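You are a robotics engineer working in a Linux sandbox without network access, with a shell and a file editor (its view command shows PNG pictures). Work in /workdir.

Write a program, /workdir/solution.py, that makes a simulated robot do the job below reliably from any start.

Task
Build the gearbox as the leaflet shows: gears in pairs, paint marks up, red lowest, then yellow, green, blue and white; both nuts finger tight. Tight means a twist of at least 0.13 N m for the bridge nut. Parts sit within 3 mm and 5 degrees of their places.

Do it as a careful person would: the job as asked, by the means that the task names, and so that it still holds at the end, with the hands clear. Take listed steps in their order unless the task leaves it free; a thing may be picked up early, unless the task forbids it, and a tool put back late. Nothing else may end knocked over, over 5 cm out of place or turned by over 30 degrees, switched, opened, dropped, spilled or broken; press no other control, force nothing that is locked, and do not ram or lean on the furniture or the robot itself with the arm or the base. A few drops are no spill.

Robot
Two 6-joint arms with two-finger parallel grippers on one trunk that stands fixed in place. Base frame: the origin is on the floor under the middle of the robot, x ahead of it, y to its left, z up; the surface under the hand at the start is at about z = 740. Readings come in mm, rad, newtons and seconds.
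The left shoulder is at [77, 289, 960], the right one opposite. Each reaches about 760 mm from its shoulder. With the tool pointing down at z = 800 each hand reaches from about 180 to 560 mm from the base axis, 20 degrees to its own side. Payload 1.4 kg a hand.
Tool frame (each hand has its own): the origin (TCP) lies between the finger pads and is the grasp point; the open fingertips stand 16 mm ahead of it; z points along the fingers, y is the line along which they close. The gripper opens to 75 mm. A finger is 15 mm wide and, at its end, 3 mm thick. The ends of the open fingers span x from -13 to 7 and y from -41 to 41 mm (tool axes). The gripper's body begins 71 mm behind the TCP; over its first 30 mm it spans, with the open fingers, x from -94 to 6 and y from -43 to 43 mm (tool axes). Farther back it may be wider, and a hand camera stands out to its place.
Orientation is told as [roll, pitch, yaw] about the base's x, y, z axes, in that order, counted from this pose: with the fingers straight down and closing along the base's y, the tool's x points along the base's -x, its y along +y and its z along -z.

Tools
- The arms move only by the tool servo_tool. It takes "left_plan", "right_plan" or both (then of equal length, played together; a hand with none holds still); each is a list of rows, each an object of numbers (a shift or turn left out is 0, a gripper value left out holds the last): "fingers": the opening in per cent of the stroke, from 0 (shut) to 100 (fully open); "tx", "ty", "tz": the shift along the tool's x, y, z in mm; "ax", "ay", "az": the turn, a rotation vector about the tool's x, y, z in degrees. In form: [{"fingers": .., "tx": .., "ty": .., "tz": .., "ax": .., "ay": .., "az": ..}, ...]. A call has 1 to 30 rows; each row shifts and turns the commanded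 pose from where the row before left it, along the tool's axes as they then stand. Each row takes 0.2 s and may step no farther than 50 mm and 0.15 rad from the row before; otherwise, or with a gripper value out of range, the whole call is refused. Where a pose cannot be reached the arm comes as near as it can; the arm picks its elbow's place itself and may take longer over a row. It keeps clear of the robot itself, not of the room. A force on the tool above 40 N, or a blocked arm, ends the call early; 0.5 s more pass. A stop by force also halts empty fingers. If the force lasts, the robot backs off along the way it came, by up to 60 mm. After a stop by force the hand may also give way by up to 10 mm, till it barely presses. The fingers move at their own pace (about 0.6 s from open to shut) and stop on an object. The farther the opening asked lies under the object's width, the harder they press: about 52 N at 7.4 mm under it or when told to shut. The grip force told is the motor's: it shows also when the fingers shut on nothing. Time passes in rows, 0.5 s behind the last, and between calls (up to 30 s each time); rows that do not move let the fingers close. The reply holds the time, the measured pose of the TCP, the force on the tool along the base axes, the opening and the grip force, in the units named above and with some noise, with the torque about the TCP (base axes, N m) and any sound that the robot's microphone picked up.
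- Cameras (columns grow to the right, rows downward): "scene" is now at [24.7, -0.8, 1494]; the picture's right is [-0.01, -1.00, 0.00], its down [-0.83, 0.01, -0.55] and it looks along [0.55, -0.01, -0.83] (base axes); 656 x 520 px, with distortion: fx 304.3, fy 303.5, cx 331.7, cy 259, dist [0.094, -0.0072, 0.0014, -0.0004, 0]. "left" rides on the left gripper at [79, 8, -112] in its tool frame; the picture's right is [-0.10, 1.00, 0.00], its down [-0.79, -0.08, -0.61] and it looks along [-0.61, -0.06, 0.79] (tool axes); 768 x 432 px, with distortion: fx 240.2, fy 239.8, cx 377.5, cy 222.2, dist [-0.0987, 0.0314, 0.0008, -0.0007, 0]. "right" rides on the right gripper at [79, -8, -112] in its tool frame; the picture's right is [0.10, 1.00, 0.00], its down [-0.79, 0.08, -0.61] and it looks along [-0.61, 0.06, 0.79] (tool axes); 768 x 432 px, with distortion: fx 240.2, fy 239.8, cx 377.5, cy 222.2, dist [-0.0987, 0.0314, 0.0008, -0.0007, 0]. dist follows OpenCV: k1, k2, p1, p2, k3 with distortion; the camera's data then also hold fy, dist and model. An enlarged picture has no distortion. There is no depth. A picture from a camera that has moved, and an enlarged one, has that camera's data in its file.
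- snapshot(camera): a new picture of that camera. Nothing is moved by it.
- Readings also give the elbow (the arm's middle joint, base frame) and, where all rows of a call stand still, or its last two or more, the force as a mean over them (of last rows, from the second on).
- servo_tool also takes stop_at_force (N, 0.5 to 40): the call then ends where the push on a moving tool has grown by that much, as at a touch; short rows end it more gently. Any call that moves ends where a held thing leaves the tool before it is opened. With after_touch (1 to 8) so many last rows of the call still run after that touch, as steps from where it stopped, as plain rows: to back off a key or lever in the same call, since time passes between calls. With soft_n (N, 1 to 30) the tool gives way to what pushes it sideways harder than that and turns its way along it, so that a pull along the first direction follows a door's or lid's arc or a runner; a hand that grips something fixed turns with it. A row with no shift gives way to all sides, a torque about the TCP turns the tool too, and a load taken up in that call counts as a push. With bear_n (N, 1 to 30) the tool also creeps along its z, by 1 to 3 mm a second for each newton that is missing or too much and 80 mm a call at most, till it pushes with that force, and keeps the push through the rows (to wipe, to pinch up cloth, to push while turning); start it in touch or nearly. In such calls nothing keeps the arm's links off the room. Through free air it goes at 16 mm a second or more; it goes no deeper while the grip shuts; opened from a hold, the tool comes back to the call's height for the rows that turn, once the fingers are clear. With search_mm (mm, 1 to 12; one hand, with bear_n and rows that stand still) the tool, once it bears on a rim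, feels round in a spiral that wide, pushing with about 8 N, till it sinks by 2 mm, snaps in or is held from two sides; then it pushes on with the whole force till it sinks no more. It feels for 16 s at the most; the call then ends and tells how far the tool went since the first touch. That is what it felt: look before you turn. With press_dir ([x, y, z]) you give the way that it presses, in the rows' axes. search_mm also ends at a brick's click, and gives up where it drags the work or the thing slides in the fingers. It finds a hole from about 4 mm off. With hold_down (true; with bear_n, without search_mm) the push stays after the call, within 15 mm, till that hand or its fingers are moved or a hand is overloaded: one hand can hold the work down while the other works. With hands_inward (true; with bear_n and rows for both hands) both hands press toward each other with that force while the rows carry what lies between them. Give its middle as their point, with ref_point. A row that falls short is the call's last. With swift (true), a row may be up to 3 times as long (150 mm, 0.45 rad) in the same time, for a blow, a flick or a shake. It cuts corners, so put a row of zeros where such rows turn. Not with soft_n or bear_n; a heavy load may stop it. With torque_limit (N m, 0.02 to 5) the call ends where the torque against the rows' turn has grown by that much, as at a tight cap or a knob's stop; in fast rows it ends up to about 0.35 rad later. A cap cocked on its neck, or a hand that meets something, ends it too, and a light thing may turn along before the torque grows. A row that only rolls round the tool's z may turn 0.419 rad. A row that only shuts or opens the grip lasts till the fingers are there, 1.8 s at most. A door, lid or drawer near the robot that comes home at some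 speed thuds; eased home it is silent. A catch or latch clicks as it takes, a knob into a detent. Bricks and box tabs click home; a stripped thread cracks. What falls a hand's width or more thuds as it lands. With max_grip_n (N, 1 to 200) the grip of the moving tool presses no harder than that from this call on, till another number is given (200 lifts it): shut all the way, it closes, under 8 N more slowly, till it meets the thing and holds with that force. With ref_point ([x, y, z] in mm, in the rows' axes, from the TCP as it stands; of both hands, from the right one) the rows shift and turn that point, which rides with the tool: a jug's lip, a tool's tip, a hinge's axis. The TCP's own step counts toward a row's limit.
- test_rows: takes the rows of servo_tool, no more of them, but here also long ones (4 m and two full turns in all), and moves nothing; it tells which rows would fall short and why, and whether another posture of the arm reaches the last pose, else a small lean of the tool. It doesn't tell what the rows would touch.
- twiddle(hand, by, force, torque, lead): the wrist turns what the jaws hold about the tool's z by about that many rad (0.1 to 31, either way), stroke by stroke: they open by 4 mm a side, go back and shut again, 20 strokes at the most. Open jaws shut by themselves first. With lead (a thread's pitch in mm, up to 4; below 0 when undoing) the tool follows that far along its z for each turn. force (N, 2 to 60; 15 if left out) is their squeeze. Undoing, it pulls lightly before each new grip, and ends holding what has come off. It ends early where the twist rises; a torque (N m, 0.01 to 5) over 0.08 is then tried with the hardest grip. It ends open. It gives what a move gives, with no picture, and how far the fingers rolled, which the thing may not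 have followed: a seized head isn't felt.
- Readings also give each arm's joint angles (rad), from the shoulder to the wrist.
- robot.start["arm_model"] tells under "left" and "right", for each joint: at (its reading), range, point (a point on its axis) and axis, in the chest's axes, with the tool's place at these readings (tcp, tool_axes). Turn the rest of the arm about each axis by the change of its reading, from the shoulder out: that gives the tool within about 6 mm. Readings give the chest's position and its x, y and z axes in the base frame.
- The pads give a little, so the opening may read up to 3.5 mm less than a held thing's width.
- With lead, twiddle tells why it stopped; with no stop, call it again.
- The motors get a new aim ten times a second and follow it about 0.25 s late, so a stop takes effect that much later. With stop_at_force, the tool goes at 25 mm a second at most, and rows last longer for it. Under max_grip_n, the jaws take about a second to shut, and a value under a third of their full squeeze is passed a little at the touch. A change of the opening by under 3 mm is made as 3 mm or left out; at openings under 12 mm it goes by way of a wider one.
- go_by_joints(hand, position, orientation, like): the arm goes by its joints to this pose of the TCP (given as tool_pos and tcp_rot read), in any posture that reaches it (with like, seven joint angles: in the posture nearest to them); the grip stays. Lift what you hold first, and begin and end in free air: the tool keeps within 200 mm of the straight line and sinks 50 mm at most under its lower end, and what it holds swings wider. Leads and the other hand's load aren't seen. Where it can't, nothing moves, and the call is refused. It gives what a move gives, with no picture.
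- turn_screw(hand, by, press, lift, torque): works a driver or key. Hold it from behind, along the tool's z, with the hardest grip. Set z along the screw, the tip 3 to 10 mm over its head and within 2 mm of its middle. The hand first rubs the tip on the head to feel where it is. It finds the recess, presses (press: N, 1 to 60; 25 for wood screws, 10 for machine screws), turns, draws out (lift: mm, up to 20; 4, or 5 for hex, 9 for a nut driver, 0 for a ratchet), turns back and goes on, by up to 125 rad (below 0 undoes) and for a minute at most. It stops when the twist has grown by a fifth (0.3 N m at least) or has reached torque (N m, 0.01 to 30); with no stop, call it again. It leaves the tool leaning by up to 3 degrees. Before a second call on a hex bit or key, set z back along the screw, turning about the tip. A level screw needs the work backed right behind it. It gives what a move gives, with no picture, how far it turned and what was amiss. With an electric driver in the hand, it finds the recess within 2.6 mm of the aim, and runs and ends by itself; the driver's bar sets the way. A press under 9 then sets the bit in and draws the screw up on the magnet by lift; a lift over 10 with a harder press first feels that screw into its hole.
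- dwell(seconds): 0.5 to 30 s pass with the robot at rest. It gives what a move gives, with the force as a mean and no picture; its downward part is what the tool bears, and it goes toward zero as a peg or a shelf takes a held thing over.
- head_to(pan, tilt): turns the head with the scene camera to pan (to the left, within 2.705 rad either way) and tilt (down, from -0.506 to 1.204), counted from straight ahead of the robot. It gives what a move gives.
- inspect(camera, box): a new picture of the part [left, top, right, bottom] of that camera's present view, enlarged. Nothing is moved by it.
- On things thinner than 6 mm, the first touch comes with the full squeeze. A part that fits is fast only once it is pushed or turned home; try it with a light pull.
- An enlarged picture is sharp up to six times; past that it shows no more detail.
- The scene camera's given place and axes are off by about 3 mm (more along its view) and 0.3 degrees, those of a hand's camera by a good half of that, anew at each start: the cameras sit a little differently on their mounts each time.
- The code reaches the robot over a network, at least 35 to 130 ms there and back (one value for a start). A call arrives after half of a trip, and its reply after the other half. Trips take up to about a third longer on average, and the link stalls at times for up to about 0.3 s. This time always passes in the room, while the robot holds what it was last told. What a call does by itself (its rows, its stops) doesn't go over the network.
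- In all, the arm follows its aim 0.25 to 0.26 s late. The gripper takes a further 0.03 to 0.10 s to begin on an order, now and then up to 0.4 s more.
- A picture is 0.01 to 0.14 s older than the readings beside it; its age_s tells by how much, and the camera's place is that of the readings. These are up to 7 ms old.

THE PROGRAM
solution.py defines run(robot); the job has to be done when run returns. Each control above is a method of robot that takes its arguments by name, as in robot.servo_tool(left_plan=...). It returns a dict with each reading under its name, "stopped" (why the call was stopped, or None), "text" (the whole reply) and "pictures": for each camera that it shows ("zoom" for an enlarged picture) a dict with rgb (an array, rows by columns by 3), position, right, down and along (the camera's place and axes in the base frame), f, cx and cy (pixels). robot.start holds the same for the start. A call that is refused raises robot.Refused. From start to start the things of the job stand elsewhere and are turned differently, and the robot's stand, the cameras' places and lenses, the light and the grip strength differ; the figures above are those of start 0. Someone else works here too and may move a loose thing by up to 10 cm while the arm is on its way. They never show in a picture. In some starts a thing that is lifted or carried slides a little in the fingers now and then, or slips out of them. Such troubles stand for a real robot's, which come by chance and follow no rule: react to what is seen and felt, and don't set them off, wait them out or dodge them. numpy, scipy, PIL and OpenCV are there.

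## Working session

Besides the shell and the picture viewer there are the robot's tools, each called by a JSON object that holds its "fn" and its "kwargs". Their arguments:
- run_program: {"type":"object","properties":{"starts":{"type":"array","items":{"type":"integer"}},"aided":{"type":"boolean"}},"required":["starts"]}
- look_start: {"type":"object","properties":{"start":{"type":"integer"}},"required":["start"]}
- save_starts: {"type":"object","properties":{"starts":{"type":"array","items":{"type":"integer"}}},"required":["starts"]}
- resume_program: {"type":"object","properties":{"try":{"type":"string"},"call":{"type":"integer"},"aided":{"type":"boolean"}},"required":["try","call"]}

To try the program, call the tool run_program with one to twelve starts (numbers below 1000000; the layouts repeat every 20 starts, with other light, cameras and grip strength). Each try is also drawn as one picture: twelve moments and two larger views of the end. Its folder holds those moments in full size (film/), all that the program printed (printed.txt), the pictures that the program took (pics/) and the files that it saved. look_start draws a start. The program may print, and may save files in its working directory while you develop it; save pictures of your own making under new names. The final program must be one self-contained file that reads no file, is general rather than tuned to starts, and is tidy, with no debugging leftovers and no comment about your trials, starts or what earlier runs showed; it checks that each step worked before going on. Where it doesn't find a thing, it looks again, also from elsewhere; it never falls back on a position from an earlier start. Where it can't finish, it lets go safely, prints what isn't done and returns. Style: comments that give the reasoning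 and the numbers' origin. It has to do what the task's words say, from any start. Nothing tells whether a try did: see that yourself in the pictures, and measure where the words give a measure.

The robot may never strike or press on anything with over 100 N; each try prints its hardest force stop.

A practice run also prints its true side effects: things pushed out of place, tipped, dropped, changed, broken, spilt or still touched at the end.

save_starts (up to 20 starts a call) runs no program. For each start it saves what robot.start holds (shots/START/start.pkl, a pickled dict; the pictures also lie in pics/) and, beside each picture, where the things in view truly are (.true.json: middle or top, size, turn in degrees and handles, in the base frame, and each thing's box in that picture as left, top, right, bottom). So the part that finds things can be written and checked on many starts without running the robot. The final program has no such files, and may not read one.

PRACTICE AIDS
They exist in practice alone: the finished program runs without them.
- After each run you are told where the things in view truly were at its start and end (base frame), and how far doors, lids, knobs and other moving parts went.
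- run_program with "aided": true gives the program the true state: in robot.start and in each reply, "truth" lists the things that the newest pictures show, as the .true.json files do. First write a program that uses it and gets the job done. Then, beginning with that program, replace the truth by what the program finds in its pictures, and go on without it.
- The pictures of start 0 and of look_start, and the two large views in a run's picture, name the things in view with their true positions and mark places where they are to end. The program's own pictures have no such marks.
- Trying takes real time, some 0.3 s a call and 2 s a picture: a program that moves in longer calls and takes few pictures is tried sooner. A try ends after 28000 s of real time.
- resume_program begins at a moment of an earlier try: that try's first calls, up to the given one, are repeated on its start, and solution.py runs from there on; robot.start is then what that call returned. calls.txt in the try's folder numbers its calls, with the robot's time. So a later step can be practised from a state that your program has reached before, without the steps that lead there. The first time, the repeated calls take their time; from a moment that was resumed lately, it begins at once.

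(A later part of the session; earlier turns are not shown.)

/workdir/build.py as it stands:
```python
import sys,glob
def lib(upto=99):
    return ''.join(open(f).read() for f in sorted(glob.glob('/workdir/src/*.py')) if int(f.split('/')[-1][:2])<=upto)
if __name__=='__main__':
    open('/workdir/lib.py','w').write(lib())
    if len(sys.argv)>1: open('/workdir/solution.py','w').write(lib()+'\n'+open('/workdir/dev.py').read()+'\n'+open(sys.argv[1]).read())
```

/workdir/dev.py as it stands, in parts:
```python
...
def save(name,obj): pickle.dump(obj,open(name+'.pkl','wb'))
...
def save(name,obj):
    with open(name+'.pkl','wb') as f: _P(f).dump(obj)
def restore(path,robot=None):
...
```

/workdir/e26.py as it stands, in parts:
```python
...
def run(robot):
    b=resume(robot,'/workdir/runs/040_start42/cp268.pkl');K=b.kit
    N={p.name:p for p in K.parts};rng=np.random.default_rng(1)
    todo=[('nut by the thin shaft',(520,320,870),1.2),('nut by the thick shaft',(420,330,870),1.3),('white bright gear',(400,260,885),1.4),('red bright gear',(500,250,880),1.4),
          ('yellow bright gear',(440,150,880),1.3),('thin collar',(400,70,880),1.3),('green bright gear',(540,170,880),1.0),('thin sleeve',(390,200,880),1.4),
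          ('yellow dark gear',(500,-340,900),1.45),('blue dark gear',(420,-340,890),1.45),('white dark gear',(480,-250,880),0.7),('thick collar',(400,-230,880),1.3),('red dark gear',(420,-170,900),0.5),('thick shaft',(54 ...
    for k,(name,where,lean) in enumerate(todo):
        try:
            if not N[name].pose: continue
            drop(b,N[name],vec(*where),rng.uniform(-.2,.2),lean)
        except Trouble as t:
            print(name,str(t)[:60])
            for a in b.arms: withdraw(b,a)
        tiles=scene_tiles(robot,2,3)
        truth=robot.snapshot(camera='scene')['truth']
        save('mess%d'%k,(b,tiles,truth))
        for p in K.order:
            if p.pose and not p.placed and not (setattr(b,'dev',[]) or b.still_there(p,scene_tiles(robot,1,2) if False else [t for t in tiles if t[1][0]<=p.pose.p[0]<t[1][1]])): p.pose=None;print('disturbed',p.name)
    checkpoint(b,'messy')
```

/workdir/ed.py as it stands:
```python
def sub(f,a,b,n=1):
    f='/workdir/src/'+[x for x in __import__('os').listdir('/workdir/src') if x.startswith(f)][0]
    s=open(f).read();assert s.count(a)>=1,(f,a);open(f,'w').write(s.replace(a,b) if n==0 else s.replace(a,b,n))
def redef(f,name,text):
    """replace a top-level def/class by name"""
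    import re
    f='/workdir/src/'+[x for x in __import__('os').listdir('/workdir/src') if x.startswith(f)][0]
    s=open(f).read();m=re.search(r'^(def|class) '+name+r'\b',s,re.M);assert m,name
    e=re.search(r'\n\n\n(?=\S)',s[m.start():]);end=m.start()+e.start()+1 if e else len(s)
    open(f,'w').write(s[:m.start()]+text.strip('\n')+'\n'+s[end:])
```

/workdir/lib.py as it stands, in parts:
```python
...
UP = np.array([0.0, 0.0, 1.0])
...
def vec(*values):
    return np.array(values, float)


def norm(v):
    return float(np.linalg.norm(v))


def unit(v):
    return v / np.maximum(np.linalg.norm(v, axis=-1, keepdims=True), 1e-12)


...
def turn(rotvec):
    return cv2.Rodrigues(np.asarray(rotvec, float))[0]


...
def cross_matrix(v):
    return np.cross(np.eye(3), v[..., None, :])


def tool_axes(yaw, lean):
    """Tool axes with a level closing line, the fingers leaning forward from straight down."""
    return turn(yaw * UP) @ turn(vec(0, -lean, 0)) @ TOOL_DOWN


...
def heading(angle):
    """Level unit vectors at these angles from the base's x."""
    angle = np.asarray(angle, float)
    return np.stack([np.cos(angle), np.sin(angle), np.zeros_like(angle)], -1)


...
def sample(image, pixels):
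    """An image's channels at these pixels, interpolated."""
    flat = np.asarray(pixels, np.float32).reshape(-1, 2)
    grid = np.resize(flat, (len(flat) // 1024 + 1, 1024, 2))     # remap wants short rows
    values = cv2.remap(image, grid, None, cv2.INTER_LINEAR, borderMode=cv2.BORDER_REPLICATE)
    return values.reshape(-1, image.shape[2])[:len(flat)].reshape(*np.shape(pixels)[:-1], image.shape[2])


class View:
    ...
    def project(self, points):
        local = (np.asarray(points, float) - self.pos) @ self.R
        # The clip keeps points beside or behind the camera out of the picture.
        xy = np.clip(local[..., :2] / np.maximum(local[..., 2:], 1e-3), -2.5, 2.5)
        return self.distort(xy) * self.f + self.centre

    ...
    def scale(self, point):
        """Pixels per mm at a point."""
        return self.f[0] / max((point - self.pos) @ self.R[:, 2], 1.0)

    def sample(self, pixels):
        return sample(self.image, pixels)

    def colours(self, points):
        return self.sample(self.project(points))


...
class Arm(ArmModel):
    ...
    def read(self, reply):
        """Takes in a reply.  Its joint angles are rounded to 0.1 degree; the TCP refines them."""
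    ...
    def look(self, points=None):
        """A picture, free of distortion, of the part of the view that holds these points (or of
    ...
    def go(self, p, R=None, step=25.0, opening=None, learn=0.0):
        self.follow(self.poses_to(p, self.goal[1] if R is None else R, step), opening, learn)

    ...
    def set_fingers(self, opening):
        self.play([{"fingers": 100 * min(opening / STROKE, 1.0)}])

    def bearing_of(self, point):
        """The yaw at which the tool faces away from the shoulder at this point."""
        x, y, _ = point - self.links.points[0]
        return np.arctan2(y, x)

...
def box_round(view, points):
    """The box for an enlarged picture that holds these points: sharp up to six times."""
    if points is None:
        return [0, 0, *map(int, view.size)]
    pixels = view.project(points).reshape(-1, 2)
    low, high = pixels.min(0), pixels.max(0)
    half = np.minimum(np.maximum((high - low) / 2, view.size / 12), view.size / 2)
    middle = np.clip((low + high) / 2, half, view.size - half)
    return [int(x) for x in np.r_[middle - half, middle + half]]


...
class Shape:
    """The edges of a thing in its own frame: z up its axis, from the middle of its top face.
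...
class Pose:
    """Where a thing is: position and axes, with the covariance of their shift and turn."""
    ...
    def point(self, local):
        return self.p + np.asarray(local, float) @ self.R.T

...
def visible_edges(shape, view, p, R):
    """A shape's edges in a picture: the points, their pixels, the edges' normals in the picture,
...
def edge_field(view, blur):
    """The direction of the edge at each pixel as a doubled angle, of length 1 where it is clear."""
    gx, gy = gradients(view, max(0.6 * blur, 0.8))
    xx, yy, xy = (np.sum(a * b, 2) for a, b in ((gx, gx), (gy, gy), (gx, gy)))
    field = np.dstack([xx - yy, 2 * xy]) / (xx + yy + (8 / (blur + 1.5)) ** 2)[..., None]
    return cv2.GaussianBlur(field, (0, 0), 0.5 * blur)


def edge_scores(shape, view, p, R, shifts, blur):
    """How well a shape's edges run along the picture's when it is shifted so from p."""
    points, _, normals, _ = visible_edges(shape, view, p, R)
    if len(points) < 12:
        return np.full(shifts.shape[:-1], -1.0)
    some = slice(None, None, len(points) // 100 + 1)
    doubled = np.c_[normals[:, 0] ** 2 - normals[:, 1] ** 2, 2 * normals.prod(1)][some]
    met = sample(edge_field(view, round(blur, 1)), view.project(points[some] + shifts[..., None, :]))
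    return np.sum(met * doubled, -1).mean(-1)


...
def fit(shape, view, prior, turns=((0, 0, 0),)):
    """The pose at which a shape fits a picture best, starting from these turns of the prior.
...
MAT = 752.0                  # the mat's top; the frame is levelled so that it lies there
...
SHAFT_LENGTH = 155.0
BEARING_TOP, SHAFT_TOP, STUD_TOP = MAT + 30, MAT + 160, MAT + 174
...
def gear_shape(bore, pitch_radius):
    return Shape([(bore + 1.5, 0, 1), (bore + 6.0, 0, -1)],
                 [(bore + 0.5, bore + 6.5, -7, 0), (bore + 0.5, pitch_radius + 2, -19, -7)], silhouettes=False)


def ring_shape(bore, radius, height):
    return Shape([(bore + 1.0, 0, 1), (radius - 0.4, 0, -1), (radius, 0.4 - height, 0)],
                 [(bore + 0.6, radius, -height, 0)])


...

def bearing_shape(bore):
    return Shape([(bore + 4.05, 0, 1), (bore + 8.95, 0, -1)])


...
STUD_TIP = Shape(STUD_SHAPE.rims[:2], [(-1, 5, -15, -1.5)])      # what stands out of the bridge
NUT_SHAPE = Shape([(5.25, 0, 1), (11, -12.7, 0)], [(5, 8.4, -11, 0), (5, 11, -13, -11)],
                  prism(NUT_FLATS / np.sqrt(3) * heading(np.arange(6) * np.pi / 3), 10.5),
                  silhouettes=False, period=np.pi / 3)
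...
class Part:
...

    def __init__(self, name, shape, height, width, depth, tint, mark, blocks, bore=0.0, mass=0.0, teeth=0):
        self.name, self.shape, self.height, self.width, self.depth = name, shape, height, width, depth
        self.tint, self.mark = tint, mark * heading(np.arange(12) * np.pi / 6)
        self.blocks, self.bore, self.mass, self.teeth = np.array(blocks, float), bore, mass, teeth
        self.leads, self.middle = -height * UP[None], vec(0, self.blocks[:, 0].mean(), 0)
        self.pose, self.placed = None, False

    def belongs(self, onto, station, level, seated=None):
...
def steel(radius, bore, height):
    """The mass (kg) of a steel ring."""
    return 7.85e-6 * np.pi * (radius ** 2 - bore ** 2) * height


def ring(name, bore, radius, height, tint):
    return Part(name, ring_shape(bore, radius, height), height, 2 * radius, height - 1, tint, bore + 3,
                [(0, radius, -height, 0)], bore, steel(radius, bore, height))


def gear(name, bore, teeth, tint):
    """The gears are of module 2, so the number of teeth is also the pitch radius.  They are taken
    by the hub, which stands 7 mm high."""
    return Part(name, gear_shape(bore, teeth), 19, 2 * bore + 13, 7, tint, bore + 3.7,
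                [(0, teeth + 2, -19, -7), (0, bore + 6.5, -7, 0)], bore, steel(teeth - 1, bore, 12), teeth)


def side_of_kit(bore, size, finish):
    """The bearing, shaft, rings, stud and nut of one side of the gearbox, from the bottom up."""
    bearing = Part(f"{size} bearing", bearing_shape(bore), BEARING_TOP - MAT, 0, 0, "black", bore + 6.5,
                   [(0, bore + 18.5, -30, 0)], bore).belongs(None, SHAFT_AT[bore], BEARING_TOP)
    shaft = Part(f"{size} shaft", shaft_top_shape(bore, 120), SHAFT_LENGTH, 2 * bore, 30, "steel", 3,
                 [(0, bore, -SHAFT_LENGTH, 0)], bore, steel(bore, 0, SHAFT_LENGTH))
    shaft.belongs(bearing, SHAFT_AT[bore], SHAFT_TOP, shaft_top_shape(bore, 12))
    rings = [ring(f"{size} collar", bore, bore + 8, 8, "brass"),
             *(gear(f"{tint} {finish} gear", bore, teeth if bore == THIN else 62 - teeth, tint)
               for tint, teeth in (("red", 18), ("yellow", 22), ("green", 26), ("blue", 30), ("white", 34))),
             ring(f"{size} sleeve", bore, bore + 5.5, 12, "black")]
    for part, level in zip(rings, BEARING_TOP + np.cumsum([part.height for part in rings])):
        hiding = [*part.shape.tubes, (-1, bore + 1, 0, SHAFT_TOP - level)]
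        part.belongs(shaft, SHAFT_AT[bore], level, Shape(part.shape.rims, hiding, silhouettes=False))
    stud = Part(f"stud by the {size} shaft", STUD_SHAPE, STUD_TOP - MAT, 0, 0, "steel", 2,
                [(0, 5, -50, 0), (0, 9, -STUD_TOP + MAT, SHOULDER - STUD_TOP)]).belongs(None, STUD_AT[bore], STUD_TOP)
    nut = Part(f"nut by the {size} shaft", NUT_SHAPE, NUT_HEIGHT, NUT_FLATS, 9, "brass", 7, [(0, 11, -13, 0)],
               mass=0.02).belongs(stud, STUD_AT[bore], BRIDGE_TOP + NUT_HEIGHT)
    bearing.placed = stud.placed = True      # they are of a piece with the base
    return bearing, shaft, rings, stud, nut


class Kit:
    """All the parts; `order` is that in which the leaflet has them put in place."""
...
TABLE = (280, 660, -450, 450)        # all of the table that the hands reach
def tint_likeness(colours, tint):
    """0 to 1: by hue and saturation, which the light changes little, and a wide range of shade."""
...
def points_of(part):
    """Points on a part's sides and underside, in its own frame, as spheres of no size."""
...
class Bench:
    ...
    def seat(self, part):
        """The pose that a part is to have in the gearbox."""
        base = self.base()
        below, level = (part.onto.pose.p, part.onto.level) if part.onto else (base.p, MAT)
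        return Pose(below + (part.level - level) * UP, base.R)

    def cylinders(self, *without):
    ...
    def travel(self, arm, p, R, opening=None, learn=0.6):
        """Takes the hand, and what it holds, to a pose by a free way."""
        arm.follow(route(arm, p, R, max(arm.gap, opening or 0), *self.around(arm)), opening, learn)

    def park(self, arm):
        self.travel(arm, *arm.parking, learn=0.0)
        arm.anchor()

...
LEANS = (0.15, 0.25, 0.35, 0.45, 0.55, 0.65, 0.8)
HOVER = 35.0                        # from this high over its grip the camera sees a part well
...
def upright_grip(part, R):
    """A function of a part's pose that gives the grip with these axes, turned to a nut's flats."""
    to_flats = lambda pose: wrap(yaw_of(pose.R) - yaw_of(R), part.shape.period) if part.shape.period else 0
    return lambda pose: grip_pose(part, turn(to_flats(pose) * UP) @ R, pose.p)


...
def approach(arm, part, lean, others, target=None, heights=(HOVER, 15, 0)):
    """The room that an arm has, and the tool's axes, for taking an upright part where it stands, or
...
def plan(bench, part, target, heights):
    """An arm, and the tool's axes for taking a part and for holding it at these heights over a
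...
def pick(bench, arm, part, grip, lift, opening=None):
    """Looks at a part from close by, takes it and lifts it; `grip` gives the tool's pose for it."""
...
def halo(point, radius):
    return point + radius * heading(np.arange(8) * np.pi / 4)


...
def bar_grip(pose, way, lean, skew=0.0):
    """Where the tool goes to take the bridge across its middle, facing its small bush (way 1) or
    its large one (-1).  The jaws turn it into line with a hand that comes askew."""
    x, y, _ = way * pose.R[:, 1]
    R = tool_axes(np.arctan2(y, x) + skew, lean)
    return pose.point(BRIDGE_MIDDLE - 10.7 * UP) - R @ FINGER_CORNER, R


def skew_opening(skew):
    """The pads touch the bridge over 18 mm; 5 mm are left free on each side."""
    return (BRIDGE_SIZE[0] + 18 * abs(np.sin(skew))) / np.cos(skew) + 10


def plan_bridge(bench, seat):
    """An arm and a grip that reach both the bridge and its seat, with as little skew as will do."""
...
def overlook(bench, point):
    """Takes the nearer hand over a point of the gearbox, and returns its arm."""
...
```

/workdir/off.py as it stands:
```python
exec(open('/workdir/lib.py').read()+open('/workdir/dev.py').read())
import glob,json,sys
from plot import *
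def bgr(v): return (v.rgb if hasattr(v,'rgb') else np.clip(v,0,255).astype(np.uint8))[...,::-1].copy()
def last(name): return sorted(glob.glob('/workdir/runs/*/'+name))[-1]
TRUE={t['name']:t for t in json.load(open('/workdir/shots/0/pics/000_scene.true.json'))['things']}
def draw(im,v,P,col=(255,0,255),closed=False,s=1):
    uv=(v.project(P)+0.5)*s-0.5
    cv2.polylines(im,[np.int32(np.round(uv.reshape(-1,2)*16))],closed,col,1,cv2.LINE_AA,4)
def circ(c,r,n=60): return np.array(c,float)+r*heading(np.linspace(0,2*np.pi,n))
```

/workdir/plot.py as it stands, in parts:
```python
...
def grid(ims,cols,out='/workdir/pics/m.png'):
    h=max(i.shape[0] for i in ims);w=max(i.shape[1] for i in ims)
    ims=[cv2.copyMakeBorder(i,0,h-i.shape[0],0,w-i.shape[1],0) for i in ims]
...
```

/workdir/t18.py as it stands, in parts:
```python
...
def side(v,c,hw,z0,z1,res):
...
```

View /workdir/pics/m.png

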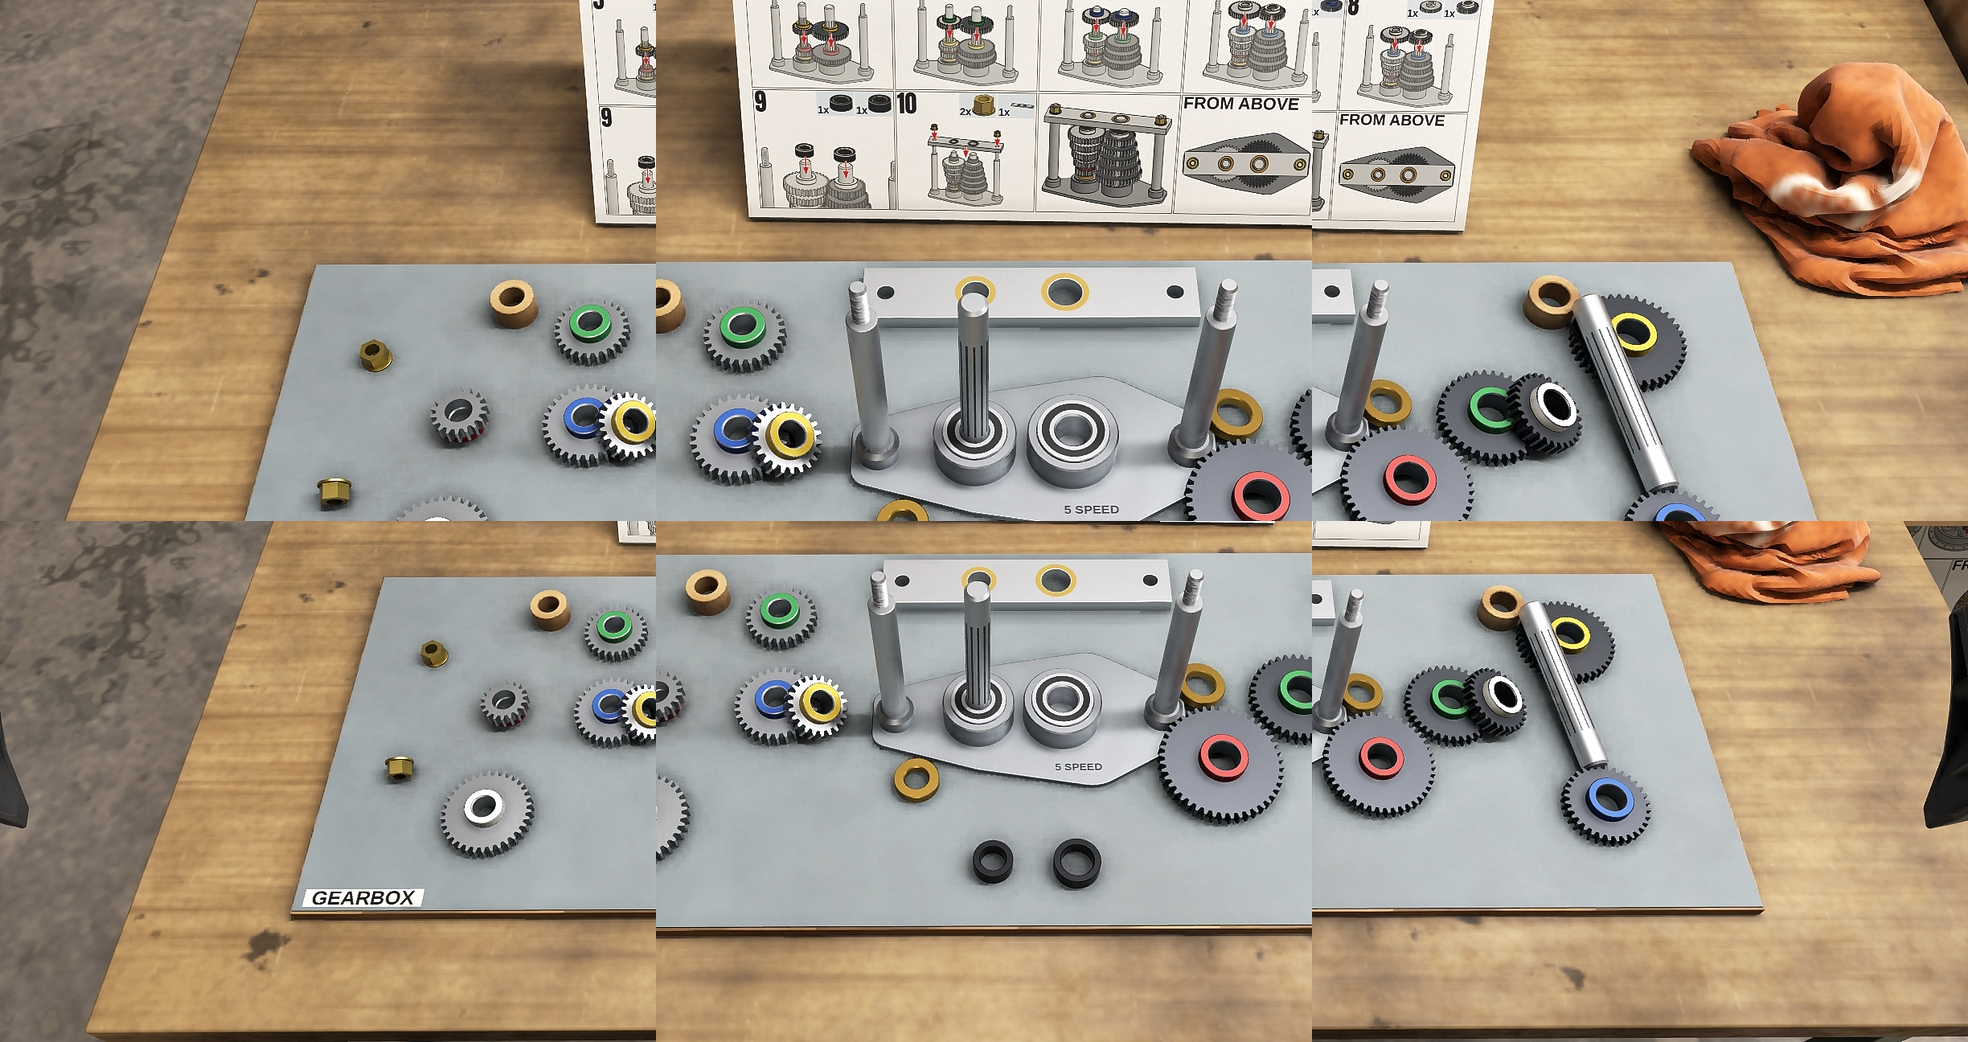

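```bash
cd /workdir && grep -B1 "like" runs/041_start42/log.txt | grep -v "^--" | paste - - | awk '{print $2,$3,$(NF-3),$(NF-2),$(NF-1)}' | tr '\n' ';'; cat > t43.py <<'EOF'
exec(open('off.py').read())
L=open('runs/041_start42/log.txt').read().split('\n');K=Kit();N={p.name:p for p in K.parts}
ims=[]
def rect(v,pose,z,r0,half,s=16):
    x,y=np.mgrid[-half:half:1/s,-half:half:1/s]
    return x,y
for name in('white bright gear','red bright gear','yellow dark gear'):
    i=[n for n,l in enumerate(L) if l.startswith('   like '+name)][0];k=int(L[i-1].split()[1])
    shape,prior,turns,v,pose=restore('runs/041_start42/obs/%03d.pkl'%k);n=N[name].teeth
    # polar strip of the far side and of the near side
    toward=np.arctan2(*((v.pos-pose.p)@pose.R)[1::-1])
    for a0 in (toward,toward+np.pi/2,toward+np.pi):
        r,t=np.mgrid[n+4:n-5:-1/20,-10:10:1/20]
        P=pose.point(r[...,None]*heading(a0+t/n)-7*UP);im=v.colours(P);im=bgr(im*(230/np.percentile(im,99)))
        for rr in range(-4,4): cv2.line(im,(0,(4-rr)*20),(12 if rr else 40,(4-rr)*20),(0,0,255))
        ims.append(im)
b,tiles,truth=restore('runs/041_start42/mess13.pkl')
grid(ims,3)
EOF
python3 t43.py
```

```text
1 0.76 the thin shaft;3 0.78 the thick shaft;5 0.56 white bright gear;9 0.57 red bright gear;11 0.58 yellow bright gear;13 0.50 like thin collar;15 0.61 green bright gear;17 0.52 like thin sleeve;19 0.75 yellow dark gear;21 0.64 blue dark gear;23 0.67 white dark gear;25 0.58 like thick collar;27 0.67 red dark gear;29 0.71 like thick shaft;
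```

View /workdir/pics/m.png

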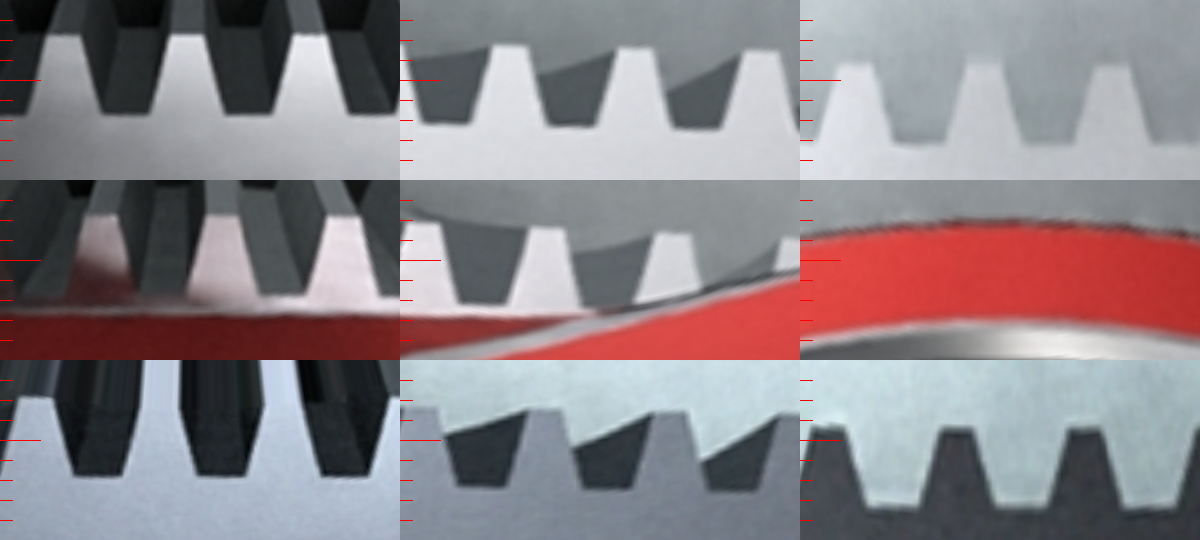

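```bash
cd /workdir && cat > t44.py <<'EOF'
exec(open('off.py').read())
note=lambda *a:None
for idx,cp in ((1,268),(2,317),(3,368),(4,416),(5,466),(8,626),(9,676),(12,842),(13,899),(14,950),(15,1002)):
    b=restore('runs/040_start42/cp%d.pkl'%cp);part=b.kit.order[idx];others=b.cylinders(part);out=[]
    if idx<2: target,heights=part.onto.pose.p+SHAFT_LENGTH*UP,(35,0,-26)
    else: target,heights=part.onto.pose.p,(part.height+22,0,max(part.level+1-SHAFT_TOP,-50))
    for arm in b.arms:
        out.append(arm.name+' '+' '.join('%5.1f'%approach(arm,part,l,others,target,heights)[0] for l in LEANS))
    print('%-18s'%part.name,' | '.join(out))
ims=[]
def change(t0,t1):
    tot=[]
    for (v0,area),(v1,_) in zip(t0,t1):
        x,y=np.mgrid[area[0]:area[1]:1.5,area[2]:area[3]:1.5];P=np.dstack([x,y,0*x+MAT+12])
        tot.append(cv2.GaussianBlur(np.abs(cv2.GaussianBlur(v0.colours(P)-v1.colours(P),(0,0),1)).max(2),(0,0),2))
    return np.vstack([np.hstack(tot[:3]),np.hstack(tot[3:])])[::-1,::-1]
prev=restore('runs/041_start42/mess0.pkl')[1]
for k in (1,3,4,8,11,13):
    prev=restore('runs/041_start42/mess%d.pkl'%(k-1))[1];now=restore('runs/041_start42/mess%d.pkl'%k)[1];c=change(prev,now);print(np.percentile(c,[50,90]),end='')
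    ims.append(cv2.applyColorMap(np.clip(c*5,0,255).astype(np.uint8),cv2.COLORMAP_INFERNO))
grid(ims,3)
EOF
python3 t44.py
```

```text
thick shaft        left  -inf  -inf  -inf  -inf  12.0  12.0  12.0 | right  -inf  -inf  12.0  12.0  12.0  12.0  12.0
thin collar        left  -inf  -inf  12.0   9.9  11.0  12.0  12.0 | right  -inf  -inf  -inf   7.9  11.1  12.0  12.0
thick collar       left  -inf  -inf  -inf  -inf   7.4  11.4  12.0 | right  -inf  -inf  12.0  12.0  12.0  12.0  12.0
red bright gear    left  -inf  -inf  -inf  10.8  11.5  11.5  11.5 | right  -inf  -inf  -inf   8.9  11.5  11.5  11.5
red dark gear      left  -inf  -inf  -inf  -inf   8.4  11.5  11.5 | right  -inf  -inf  11.5  11.5  11.5  11.5  11.5
green bright gear  left  -inf  -inf   2.6  11.5  11.5  11.5  11.5 | right  -inf  -inf  -inf  11.5  11.5  11.5  11.5
green dark gear    left  -inf  -inf  -inf  -inf   8.4  11.5  11.5 | right  -inf  -inf  11.5  11.5  11.5  11.5  11.5
white bright gear  left  -inf  -inf  11.5  11.5  11.5  11.5  11.5 | right  -inf  -inf  -inf  11.5  11.5  11.5  11.5
white dark gear    left  -inf  -inf  -inf  -inf  10.6  10.0   6.0 | right  -inf  -inf  10.4  11.4  11.5  11.5   9.2
thin sleeve        left  -inf  -inf   4.9   4.9   4.9   4.9   4.9 | right  -inf  -inf  -inf   4.9   4.9   4.9   4.9
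thick sleeve       left  -inf  -inf  -inf  -inf   4.7   4.7   4.7 | right  -inf  -inf   4.9   4.9   4.9   4.9   4.9
[0.46 0.61][0.46 0.62][0.47 0.68][0.49 1.02][0.47 0.66][0.51 1.62]
```

View /workdir/pics/m.png

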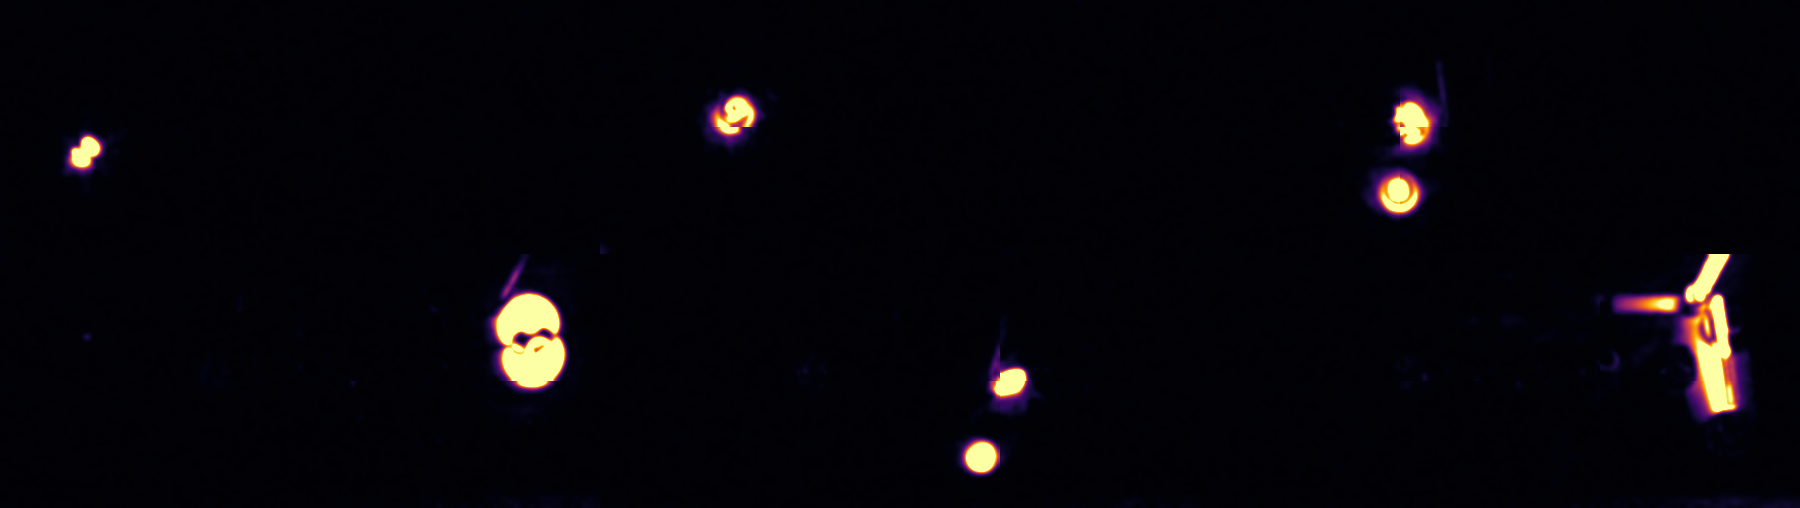

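```bash
cd /workdir && rm -rf src_v2 && cp -r src src_v2 && cat > p5.py <<'EOF'
from ed import *
sub('27','''    pixels = view.project(points).reshape(-1, 2)
''','''    pixels = np.clip(view.project(points).reshape(-1, 2), 0, view.size)
''')
redef('40','edge_scores','''
def edge_scores(shape, view, p, R, shifts, blur, spins=None):
    """How well a shape's edges run along the picture's when it is shifted so from p, and turned by
    these small rotation vectors."""
    points, _, normals, _ = visible_edges(shape, view, p, R)
    if len(points) < 12:
        return np.full(shifts.shape[:-1], -1.0)
    some = np.linspace(0, len(points) - 1, min(len(points), 100)).astype(int)
    doubled = np.c_[normals[:, 0] ** 2 - normals[:, 1] ** 2, 2 * normals.prod(1)][some]
    moved = points[some] + shifts[..., None, :]
    if spins is not None:
        moved += (points[some] - points.mean(0)) @ cross_matrix(-spins)
    return np.sum(sample(edge_field(view, round(blur, 1)), view.project(moved)) * doubled, -1).mean(-1)
''')
sub('45','''def ring_shape(''','''def toothed_shape(bore, teeth):
    """A gear as seen from any side.  The teeth are trapezoids, 2 pi mm apart on the pitch circle."""
    corners = np.array([(teeth + out) * heading((2 * np.pi * k + along) / teeth) for k in range(teeth)
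                        for out, along in ((-2.45, -1.9), (1.55, -0.85), (1.55, 0.85), (-2.45, 1.9))])
    lines = [(a + z * UP, b + z * UP, way * UP, way * UP)
             for a, b in zip(corners, np.roll(corners, -1, 0)) for z, way in ((-7.5, 1), (-19, -1))]
    return Shape([*gear_shape(bore, teeth).rims, (bore + 1.0, -19, 0)],
                 [(bore + 0.5, bore + 6.5, -7, 0), (bore + 0.5, teeth - 2.5, -19, -7.5)], lines,
                 silhouettes=False, period=2 * np.pi / teeth)


def ring_shape(''')
sub('45','''def bearing_shape(''','''def shaft_shape(radius):
    return Shape([(radius - inset, z, 0) for inset, z in ((2, 0), (0, -2), (0, 2 - SHAFT_LENGTH), (2, -SHAFT_LENGTH))],
                 [(-1, radius, 2 - SHAFT_LENGTH, -2)])


def bearing_shape(''')
sub('45','NUT_SHAPE = Shape([(5.25, 0, 1), (11, -12.7, 0)],','NUT_SHAPE = Shape([(5.25, 0, 1), (11, -12.7, 0), (5.25, -13, 0)],')
sub('45','''bore=0.0, mass=0.0, teeth=0):
''','''bore=0.0, mass=0.0, teeth=0, whole=None):
''')
sub('45','''        self.pose, self.placed = None, False
''','''        self.whole, self.pose, self.placed = whole or shape, None, False
''')
sub('45','steel(teeth - 1, bore, 12), teeth)','steel(teeth - 1, bore, 12), teeth,\n                toothed_shape(bore, teeth))')
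sub('45','bore, steel(bore, 0, SHAFT_LENGTH))','bore, steel(bore, 0, SHAFT_LENGTH), whole=shaft_shape(bore))')
EOF
python3 p5.py && python3 build.py && cat > t45.py <<'EOF'
exec(open('off.py').read())
exec(open('finder.py').read())
M=[restore('runs/041_start42/mess%d.pkl'%k) for k in range(14)]
names=['nut by the thin shaft','nut by the thick shaft','','red bright gear','yellow bright gear','thin collar','green bright gear','','yellow dark gear','','white dark gear','thick collar','red dark gear','thick shaft']
K=Kit();N={p.name:p for p in K.parts};ims=[]
for k in ([int(a) for a in sys.argv[1:]] or range(1,14)):
    if not names[k]: continue
    part=N[names[k]];t0=time.process_time();res=[]
    for places in changes(M[k-1][1],M[k][1]):
        mid=places.mean(0);view=[v for v,a in M[k][1] if a[0]<=mid[0]<a[1] and a[2]<=mid[1]<a[3]][0]
        res+=[(*r,view) for r in search_fallen(part,view,places)]
    res.sort(key=lambda r:-r[0])
    print(names[k],'%.1fs'%(time.process_time()-t0),' | '.join('%.2f %s %.0f'%(v,np.round(pose.point(-part.height/2*UP)).astype(int),np.degrees(np.arccos(pose.axis[2]))) for v,pose,_ in res[:4]))
    _,pose,view=res[0];u=view.project(pose.point(-part.height/2*UP)).astype(int);h=110 if 'shaft' in names[k][:11] else 55
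    big=copy(view);big.rgb=cv2.resize(view.rgb,None,fx=3,fy=3,interpolation=cv2.INTER_CUBIC);im=bgr(big)
    for q in visible_edges(part.whole,view,pose.p,pose.R)[1]: cv2.circle(im,tuple(np.int32(np.round((q*3+1)*16))),12,(255,0,255),-1,cv2.LINE_AA,4)
    im=cv2.copyMakeBorder(im,400,400,400,400,0)[400+3*(u[1]-h):400+3*(u[1]+h),400+3*(u[0]-h):400+3*(u[0]+h)];ims.append(cv2.resize(im,(300,300),interpolation=cv2.INTER_AREA))
grid(ims,5)
EOF
cat > finder.py <<'EOF'
def table_grid(area, step, z):
    x, y = np.mgrid[area[0]:area[1]:step, area[2]:area[3]:step]
    return np.dstack([x, y, np.full_like(x, z)])


def changes(before, after):
    """The patches of the table, as points 1.5 mm apart, that look different in two sets of tiles."""
    grid = table_grid(TABLE, 1.5, MAT + 12)
    differs = np.zeros(grid.shape, np.float32)
    for (old, (x0, x1, y0, y1)), (new, _) in zip(before, after):
        within = np.all((grid[..., :2] >= (x0, y0)) & (grid[..., :2] < (x1, y1)), -1)
        differs[within] = new.colours(grid[within]) - old.colours(grid[within])
    differs = cv2.GaussianBlur(np.abs(cv2.GaussianBlur(differs, (0, 0), 1)).max(2), (0, 0), 4)
    count, patch = cv2.connectedComponents(np.uint8(differs > 14))
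    return [grid[patch == i] for i in range(1, count)]


def leanings(step, most):
    """Turns that lean the upright every way by up to `most`, about `step` apart."""
    return [turn(tilt * axis) for tilt in np.linspace(0, most, round(most / step) + 1)
            for axis in heading(np.linspace(0, 2 * np.pi, int(2 * np.pi * np.sin(tilt) / step) + 1, endpoint=False))]


def search_fallen(part, view, patch):
    """Where a picture shows a part, lying any way, in a patch of the table: (likeness, pose) of the best few."""
    shape, rng = part.whole, np.random.default_rng(0)
    centre, body = -part.height / 2 * UP, points_of(part)[:, :3]
    long = part.height == SHAFT_LENGTH
    step, spacing = (3.0, 0.09) if long else (1.5, 0.25)
    patch = patch[np.all(np.round((patch[:, :2] - TABLE[::2]) / 1.5) % (step / 1.5) == 0, 1)]
    middle = patch.mean(0)
    blur, rays = step * view.scale(middle), patch - view.pos
    # First its circles, for each way that its axis may point, with its lowest point on the mat.
    turns = leanings(spacing, np.pi if part.teeth or shape is NUT_SHAPE else np.pi / 2)
    round_part, scores, origins = shape.round_part(), [], []
    for R in turns:
        z = MAT - ((body - centre) @ R[2]).min()
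        places = view.pos + rays * ((z - view.pos[2]) / rays[:, 2:]) - R @ centre
        origins.append(places)
        scores.append(edge_scores(round_part, view, places.mean(0), R, places - places.mean(0), blur))
    scores, rough = np.array(scores), []
    # Then all its edges, round the likeliest of these poses.
    for _ in range(6):
        at = scores.max(0).argmax()
        near = np.linalg.norm(patch - patch[at], axis=1) < 6
        for i in np.argsort(-scores[:, near].max(1))[:6]:
            p = origins[i][near][scores[i, near].argmax()]
            for R in (turns[i] @ turn(spin * UP) for spin in np.arange(0, shape.period or 0.1, 0.25)):
                shifts = rng.normal(size=(1500, 3)) * step * 0.6
                spins = rng.uniform(-0.6, 0.6, (1500, 3)) * spacing
                score = edge_scores(shape, view, p, R, shifts, max(0.7 * blur, 1), spins)
                best, pivot = score.argmax(), visible_edges(shape, view, p, R)[0].mean(0)
                rough.append((score[best], pivot + shifts[best] + turn(spins[best]) @ (p - pivot), turn(spins[best]) @ R))
        scores[:, near] = -1
    found = []
    for _, p, R in sorted(rough, key=lambda r: -r[0])[:8]:
        prior = Pose(p + R @ centre, R, 0.7, 0.05, 0.05)
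        ray = unit(p - view.pos)
        prior.cov[:3, :3] += np.outer(ray, ray) * 6 ** 2
        pose = fit(shape, view, prior.at(-centre))
        rounds = fit(round_part, view, Pose(pose.p, pose.R, 0.3)).support
        found.append((np.sqrt(pose.support * rounds), pose))
    return found
EOF
python3 t45.py
```

```text
nut by the thick shaft 4.1s 0.51 [425 328 764] 90 | 0.49 [426 328 764] 93 | 0.47 [425 327 764] 90 | 0.46 [426 329 762] 89
red bright gear 4.1s 0.47 [450 249 766] 122 | 0.34 [445 244 774] 59 | 0.31 [450 250 766] 122 | 0.26 [468 241 775] 55
yellow bright gear 8.2s 0.31 [438 116 767] 121 | 0.29 [434 134 767] 121 | 0.25 [434 135 768] 122 | 0.17 [439 121 764] 120
thin collar 3.2s 0.69 [421  53 756] 4 | 0.68 [419  53 761] 7 | 0.65 [419  54 762] 7 | 0.64 [421  53 759] 6
green bright gear 5.1s 0.32 [541 152 769] 126 | 0.30 [560 165 776] 33 | 0.29 [562 165 768] 5 | 0.25 [537 168 770] 120
yellow dark gear 9.7s 0.76 [ 558 -348  761] 1 | 0.33 [ 543 -338  793] 65 | 0.31 [ 544 -337  794] 68 | 0.23 [ 517 -303  792] 53
white dark gear 9.0s 0.53 [ 594 -233  783] 52 | 0.51 [ 594 -222  782] 52 | 0.51 [ 593 -228  784] 52 | 0.45 [ 571 -238  783] 52
thick collar 3.6s 0.68 [ 466 -166  770] 89 | 0.62 [ 465 -166  772] 90 | 0.50 [ 460 -168  769] 39 | 0.47 [ 464 -165  772] 85
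red dark gear 15.7s 0.41 [ 540 -149  797] 90 | 0.40 [ 543 -150  798] 91 | 0.39 [ 539 -149  800] 91 | 0.39 [ 424 -166  788] 44
thick shaft 11.8s 0.54 [ 553 -277  817] 41 | 0.39 [ 555 -278  814] 42 | 0.35 [ 554 -274  818] 41 | 0.34 [ 560 -279  813] 42
```

View /workdir/pics/m.png

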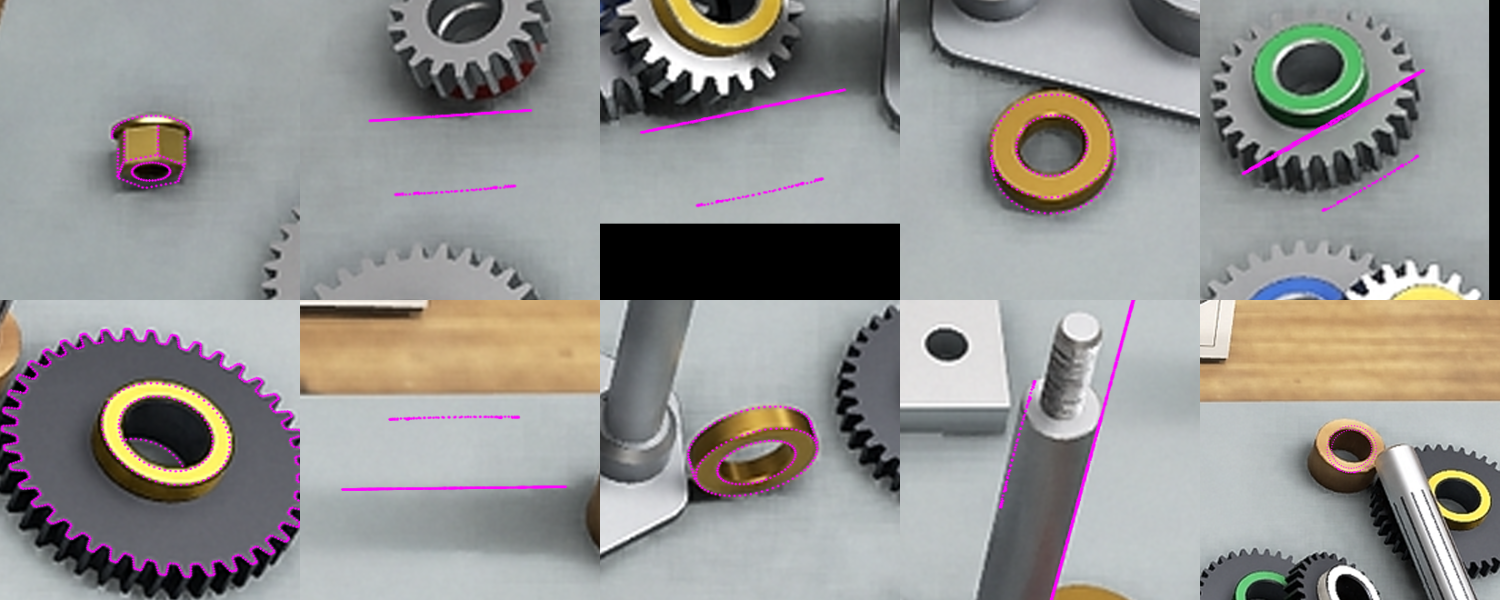

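```bash
cd /workdir && python3 - <<'EOF'
s=open('finder.py').read()
s=s.replace('''    round_part, scores, origins''','''    # Seen edge-on a gear fits any line, and seen end-on a shaft fits any ring.
    facing = lambda R: R[:, 2] @ unit(view.pos - middle)
    turns = [R for R in turns if not (part.teeth and abs(facing(R)) < 0.45 or long and abs(facing(R)) > 0.8)]
    tinted = lambda R, places: 0.8 if part.teeth and facing(R) < 0 else np.mean(
        tint_likeness(view.colours(places[..., None, :] + part.mark[::3] @ R.T), part.tint), -1)
    round_part, scores, origins''')
s=s.replace('places - places.mean(0), blur))','places - places.mean(0), blur)\n                      * (0.3 + tinted(R, places)))')
s=s.replace('found.append((np.sqrt(pose.support * rounds), pose))','found.append((np.sqrt(pose.support * rounds * tinted(pose.R, pose.p)), pose))')
s=s.replace('rough.append((score[best],','rough.append((score[best] * (0.3 + tinted(R, p)),')
open('finder.py','w').write(s)
EOF
python3 t45.py
```

```text
nut by the thick shaft 4.3s 0.40 [435 333 756] 127 | 0.40 [433 330 758] 118 | 0.37 [435 332 756] 124 | 0.37 [432 329 759] 119
red bright gear 3.1s 0.57 [497 256 768] 107 | 0.53 [493 253 757] 175 | 0.53 [493 253 757] 176 | 0.50 [490 253 760] 175
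yellow bright gear 6.4s 0.49 [476 129 773] 32 | 0.42 [474 128 776] 33 | 0.39 [474 129 775] 34 | 0.36 [477 129 771] 30
thin collar 3.4s 0.70 [419  53 760] 4 | 0.69 [421  53 756] 4 | 0.68 [419  53 761] 7 | 0.65 [419  54 762] 7
green bright gear 3.6s 0.39 [567 167 761] 3 | 0.25 [560 167 773] 22 | 0.25 [563 168 766] 7 | 0.24 [561 163 768] 8
yellow dark gear 6.1s 0.70 [ 558 -347  762] 1 | 0.30 [ 543 -338  793] 65 | 0.24 [ 562 -349  757] 169 | 0.23 [ 563 -349  756] 168
white dark gear 6.0s 0.58 [ 487 -271  774] 26 | 0.36 [ 491 -274  769] 24 | 0.21 [ 498 -277  761] 153 | 0.21 [ 488 -277  783] 66
thick collar 3.6s 0.66 [ 466 -166  770] 89 | 0.62 [ 465 -166  772] 90 | 0.52 [ 464 -165  773] 90 | 0.47 [ 465 -166  771] 85
red dark gear 9.9s 0.35 [ 429 -170  784] 122 | 0.33 [ 437 -171  764] 161 | 0.31 [ 430 -168  783] 131 | 0.30 [ 438 -170  759] 163
thick shaft 10.3s 0.34 [ 546 -163  812] 46 | 0.27 [ 454 -319  823] 26 | 0.26 [ 453 -315  829] 23 | 0.26 [ 456 -307  832] 17
```

View /workdir/pics/m.png

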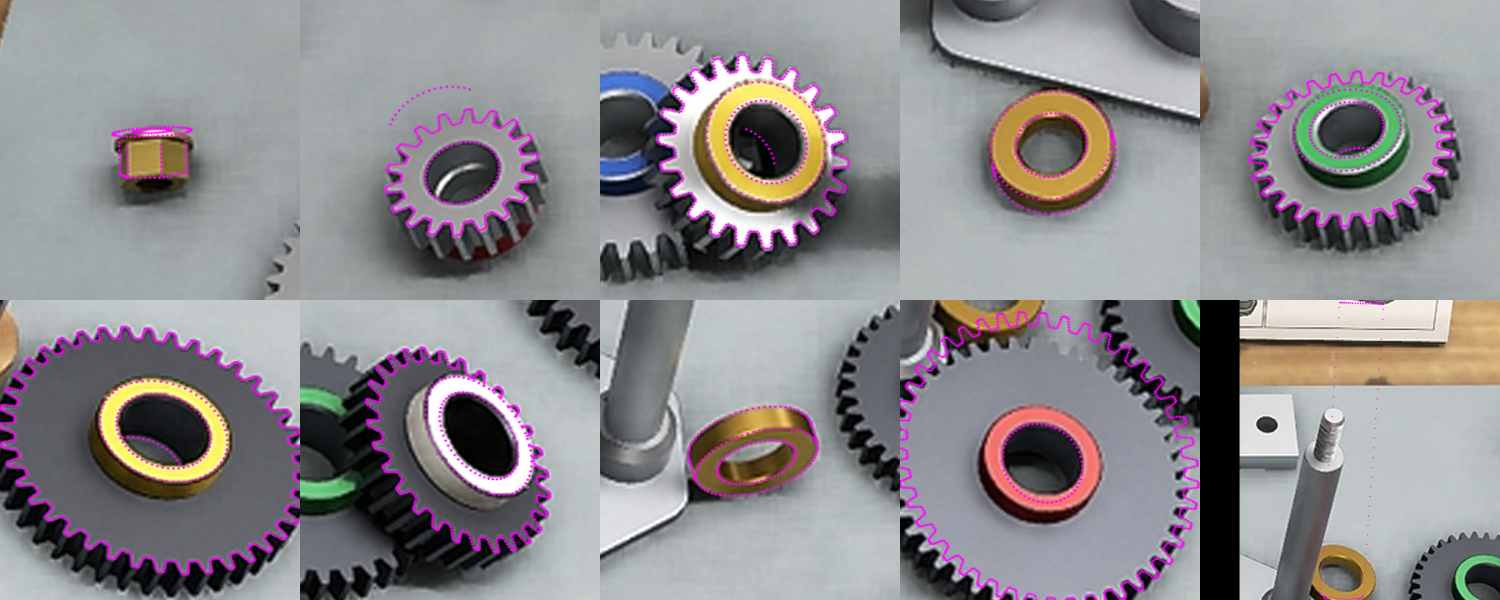

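```bash
cd /workdir && grep dwell runs/041_start42/calls.txt | tail -1; cat >> dev.py <<'EOF'

def resume(robot,path):
    b=restore(path,robot)
    for a in b.arms: a.read(robot.start)
    return b
def drop(b,part,where,yaw,lean,roll=0.0):
    """dev: takes a part and lets it fall with the hand turned so"""
    if part is b.kit.bridge:
        arm,way,l,skew=plan_bridge(b,b.seat(part));pick(b,arm,part,lambda pose:bar_grip(pose,way,l,skew),35,skew_opening(skew));R=turn(yaw*UP)@arm.goal[1]@turn(vec(roll,lean,0))
    else:
        arm,Rp,R=plan(b,part,part.pose.p,(HOVER,0))
        pick(b,arm,part,upright_grip(part,Rp),lift=45)
        R=tool_axes(arm.bearing_of(where)+yaw,lean)@turn(vec(0,0,roll))
    b.travel(arm,where,R)
    arm.held=None;arm.posture.load=0.0;part.pose=None
    arm.set_fingers(75);arm.go(arm.p+30*UP)
    b.park(arm)
EOF
cat > e27.py <<'EOF'
def run(robot):
    b=resume(robot,'/workdir/runs/041_start42/messy.pkl');out={}
    for name,p in (('nut by the thick shaft',(425,328)),('nut by the thin shaft',(545,320)),('red bright gear',(490,250)),('yellow bright gear',(477,128)),('thin collar',(421,53)),('green bright gear',(568,164)),
                   ('yellow dark gear',(556,-347)),('white dark gear',(486,-272)),('thick collar',(501,-161)),('red dark gear',(432,-169)),('thick shaft',(502,-329))):
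        p=vec(*p,MAT+12)
        try: arm=overlook(b,p)
        except Trouble as t: print(name,t);continue
        r=100 if name=='thick shaft' else 70 if 'gear' in name else 35
        out[name]=(p,arm.look(halo(p,r)),arm.look(),arm.R)
        b.park(arm)
    save('over',out)
EOF
python3 build.py e27.py
```

```text
519 804.7 s dwell
```

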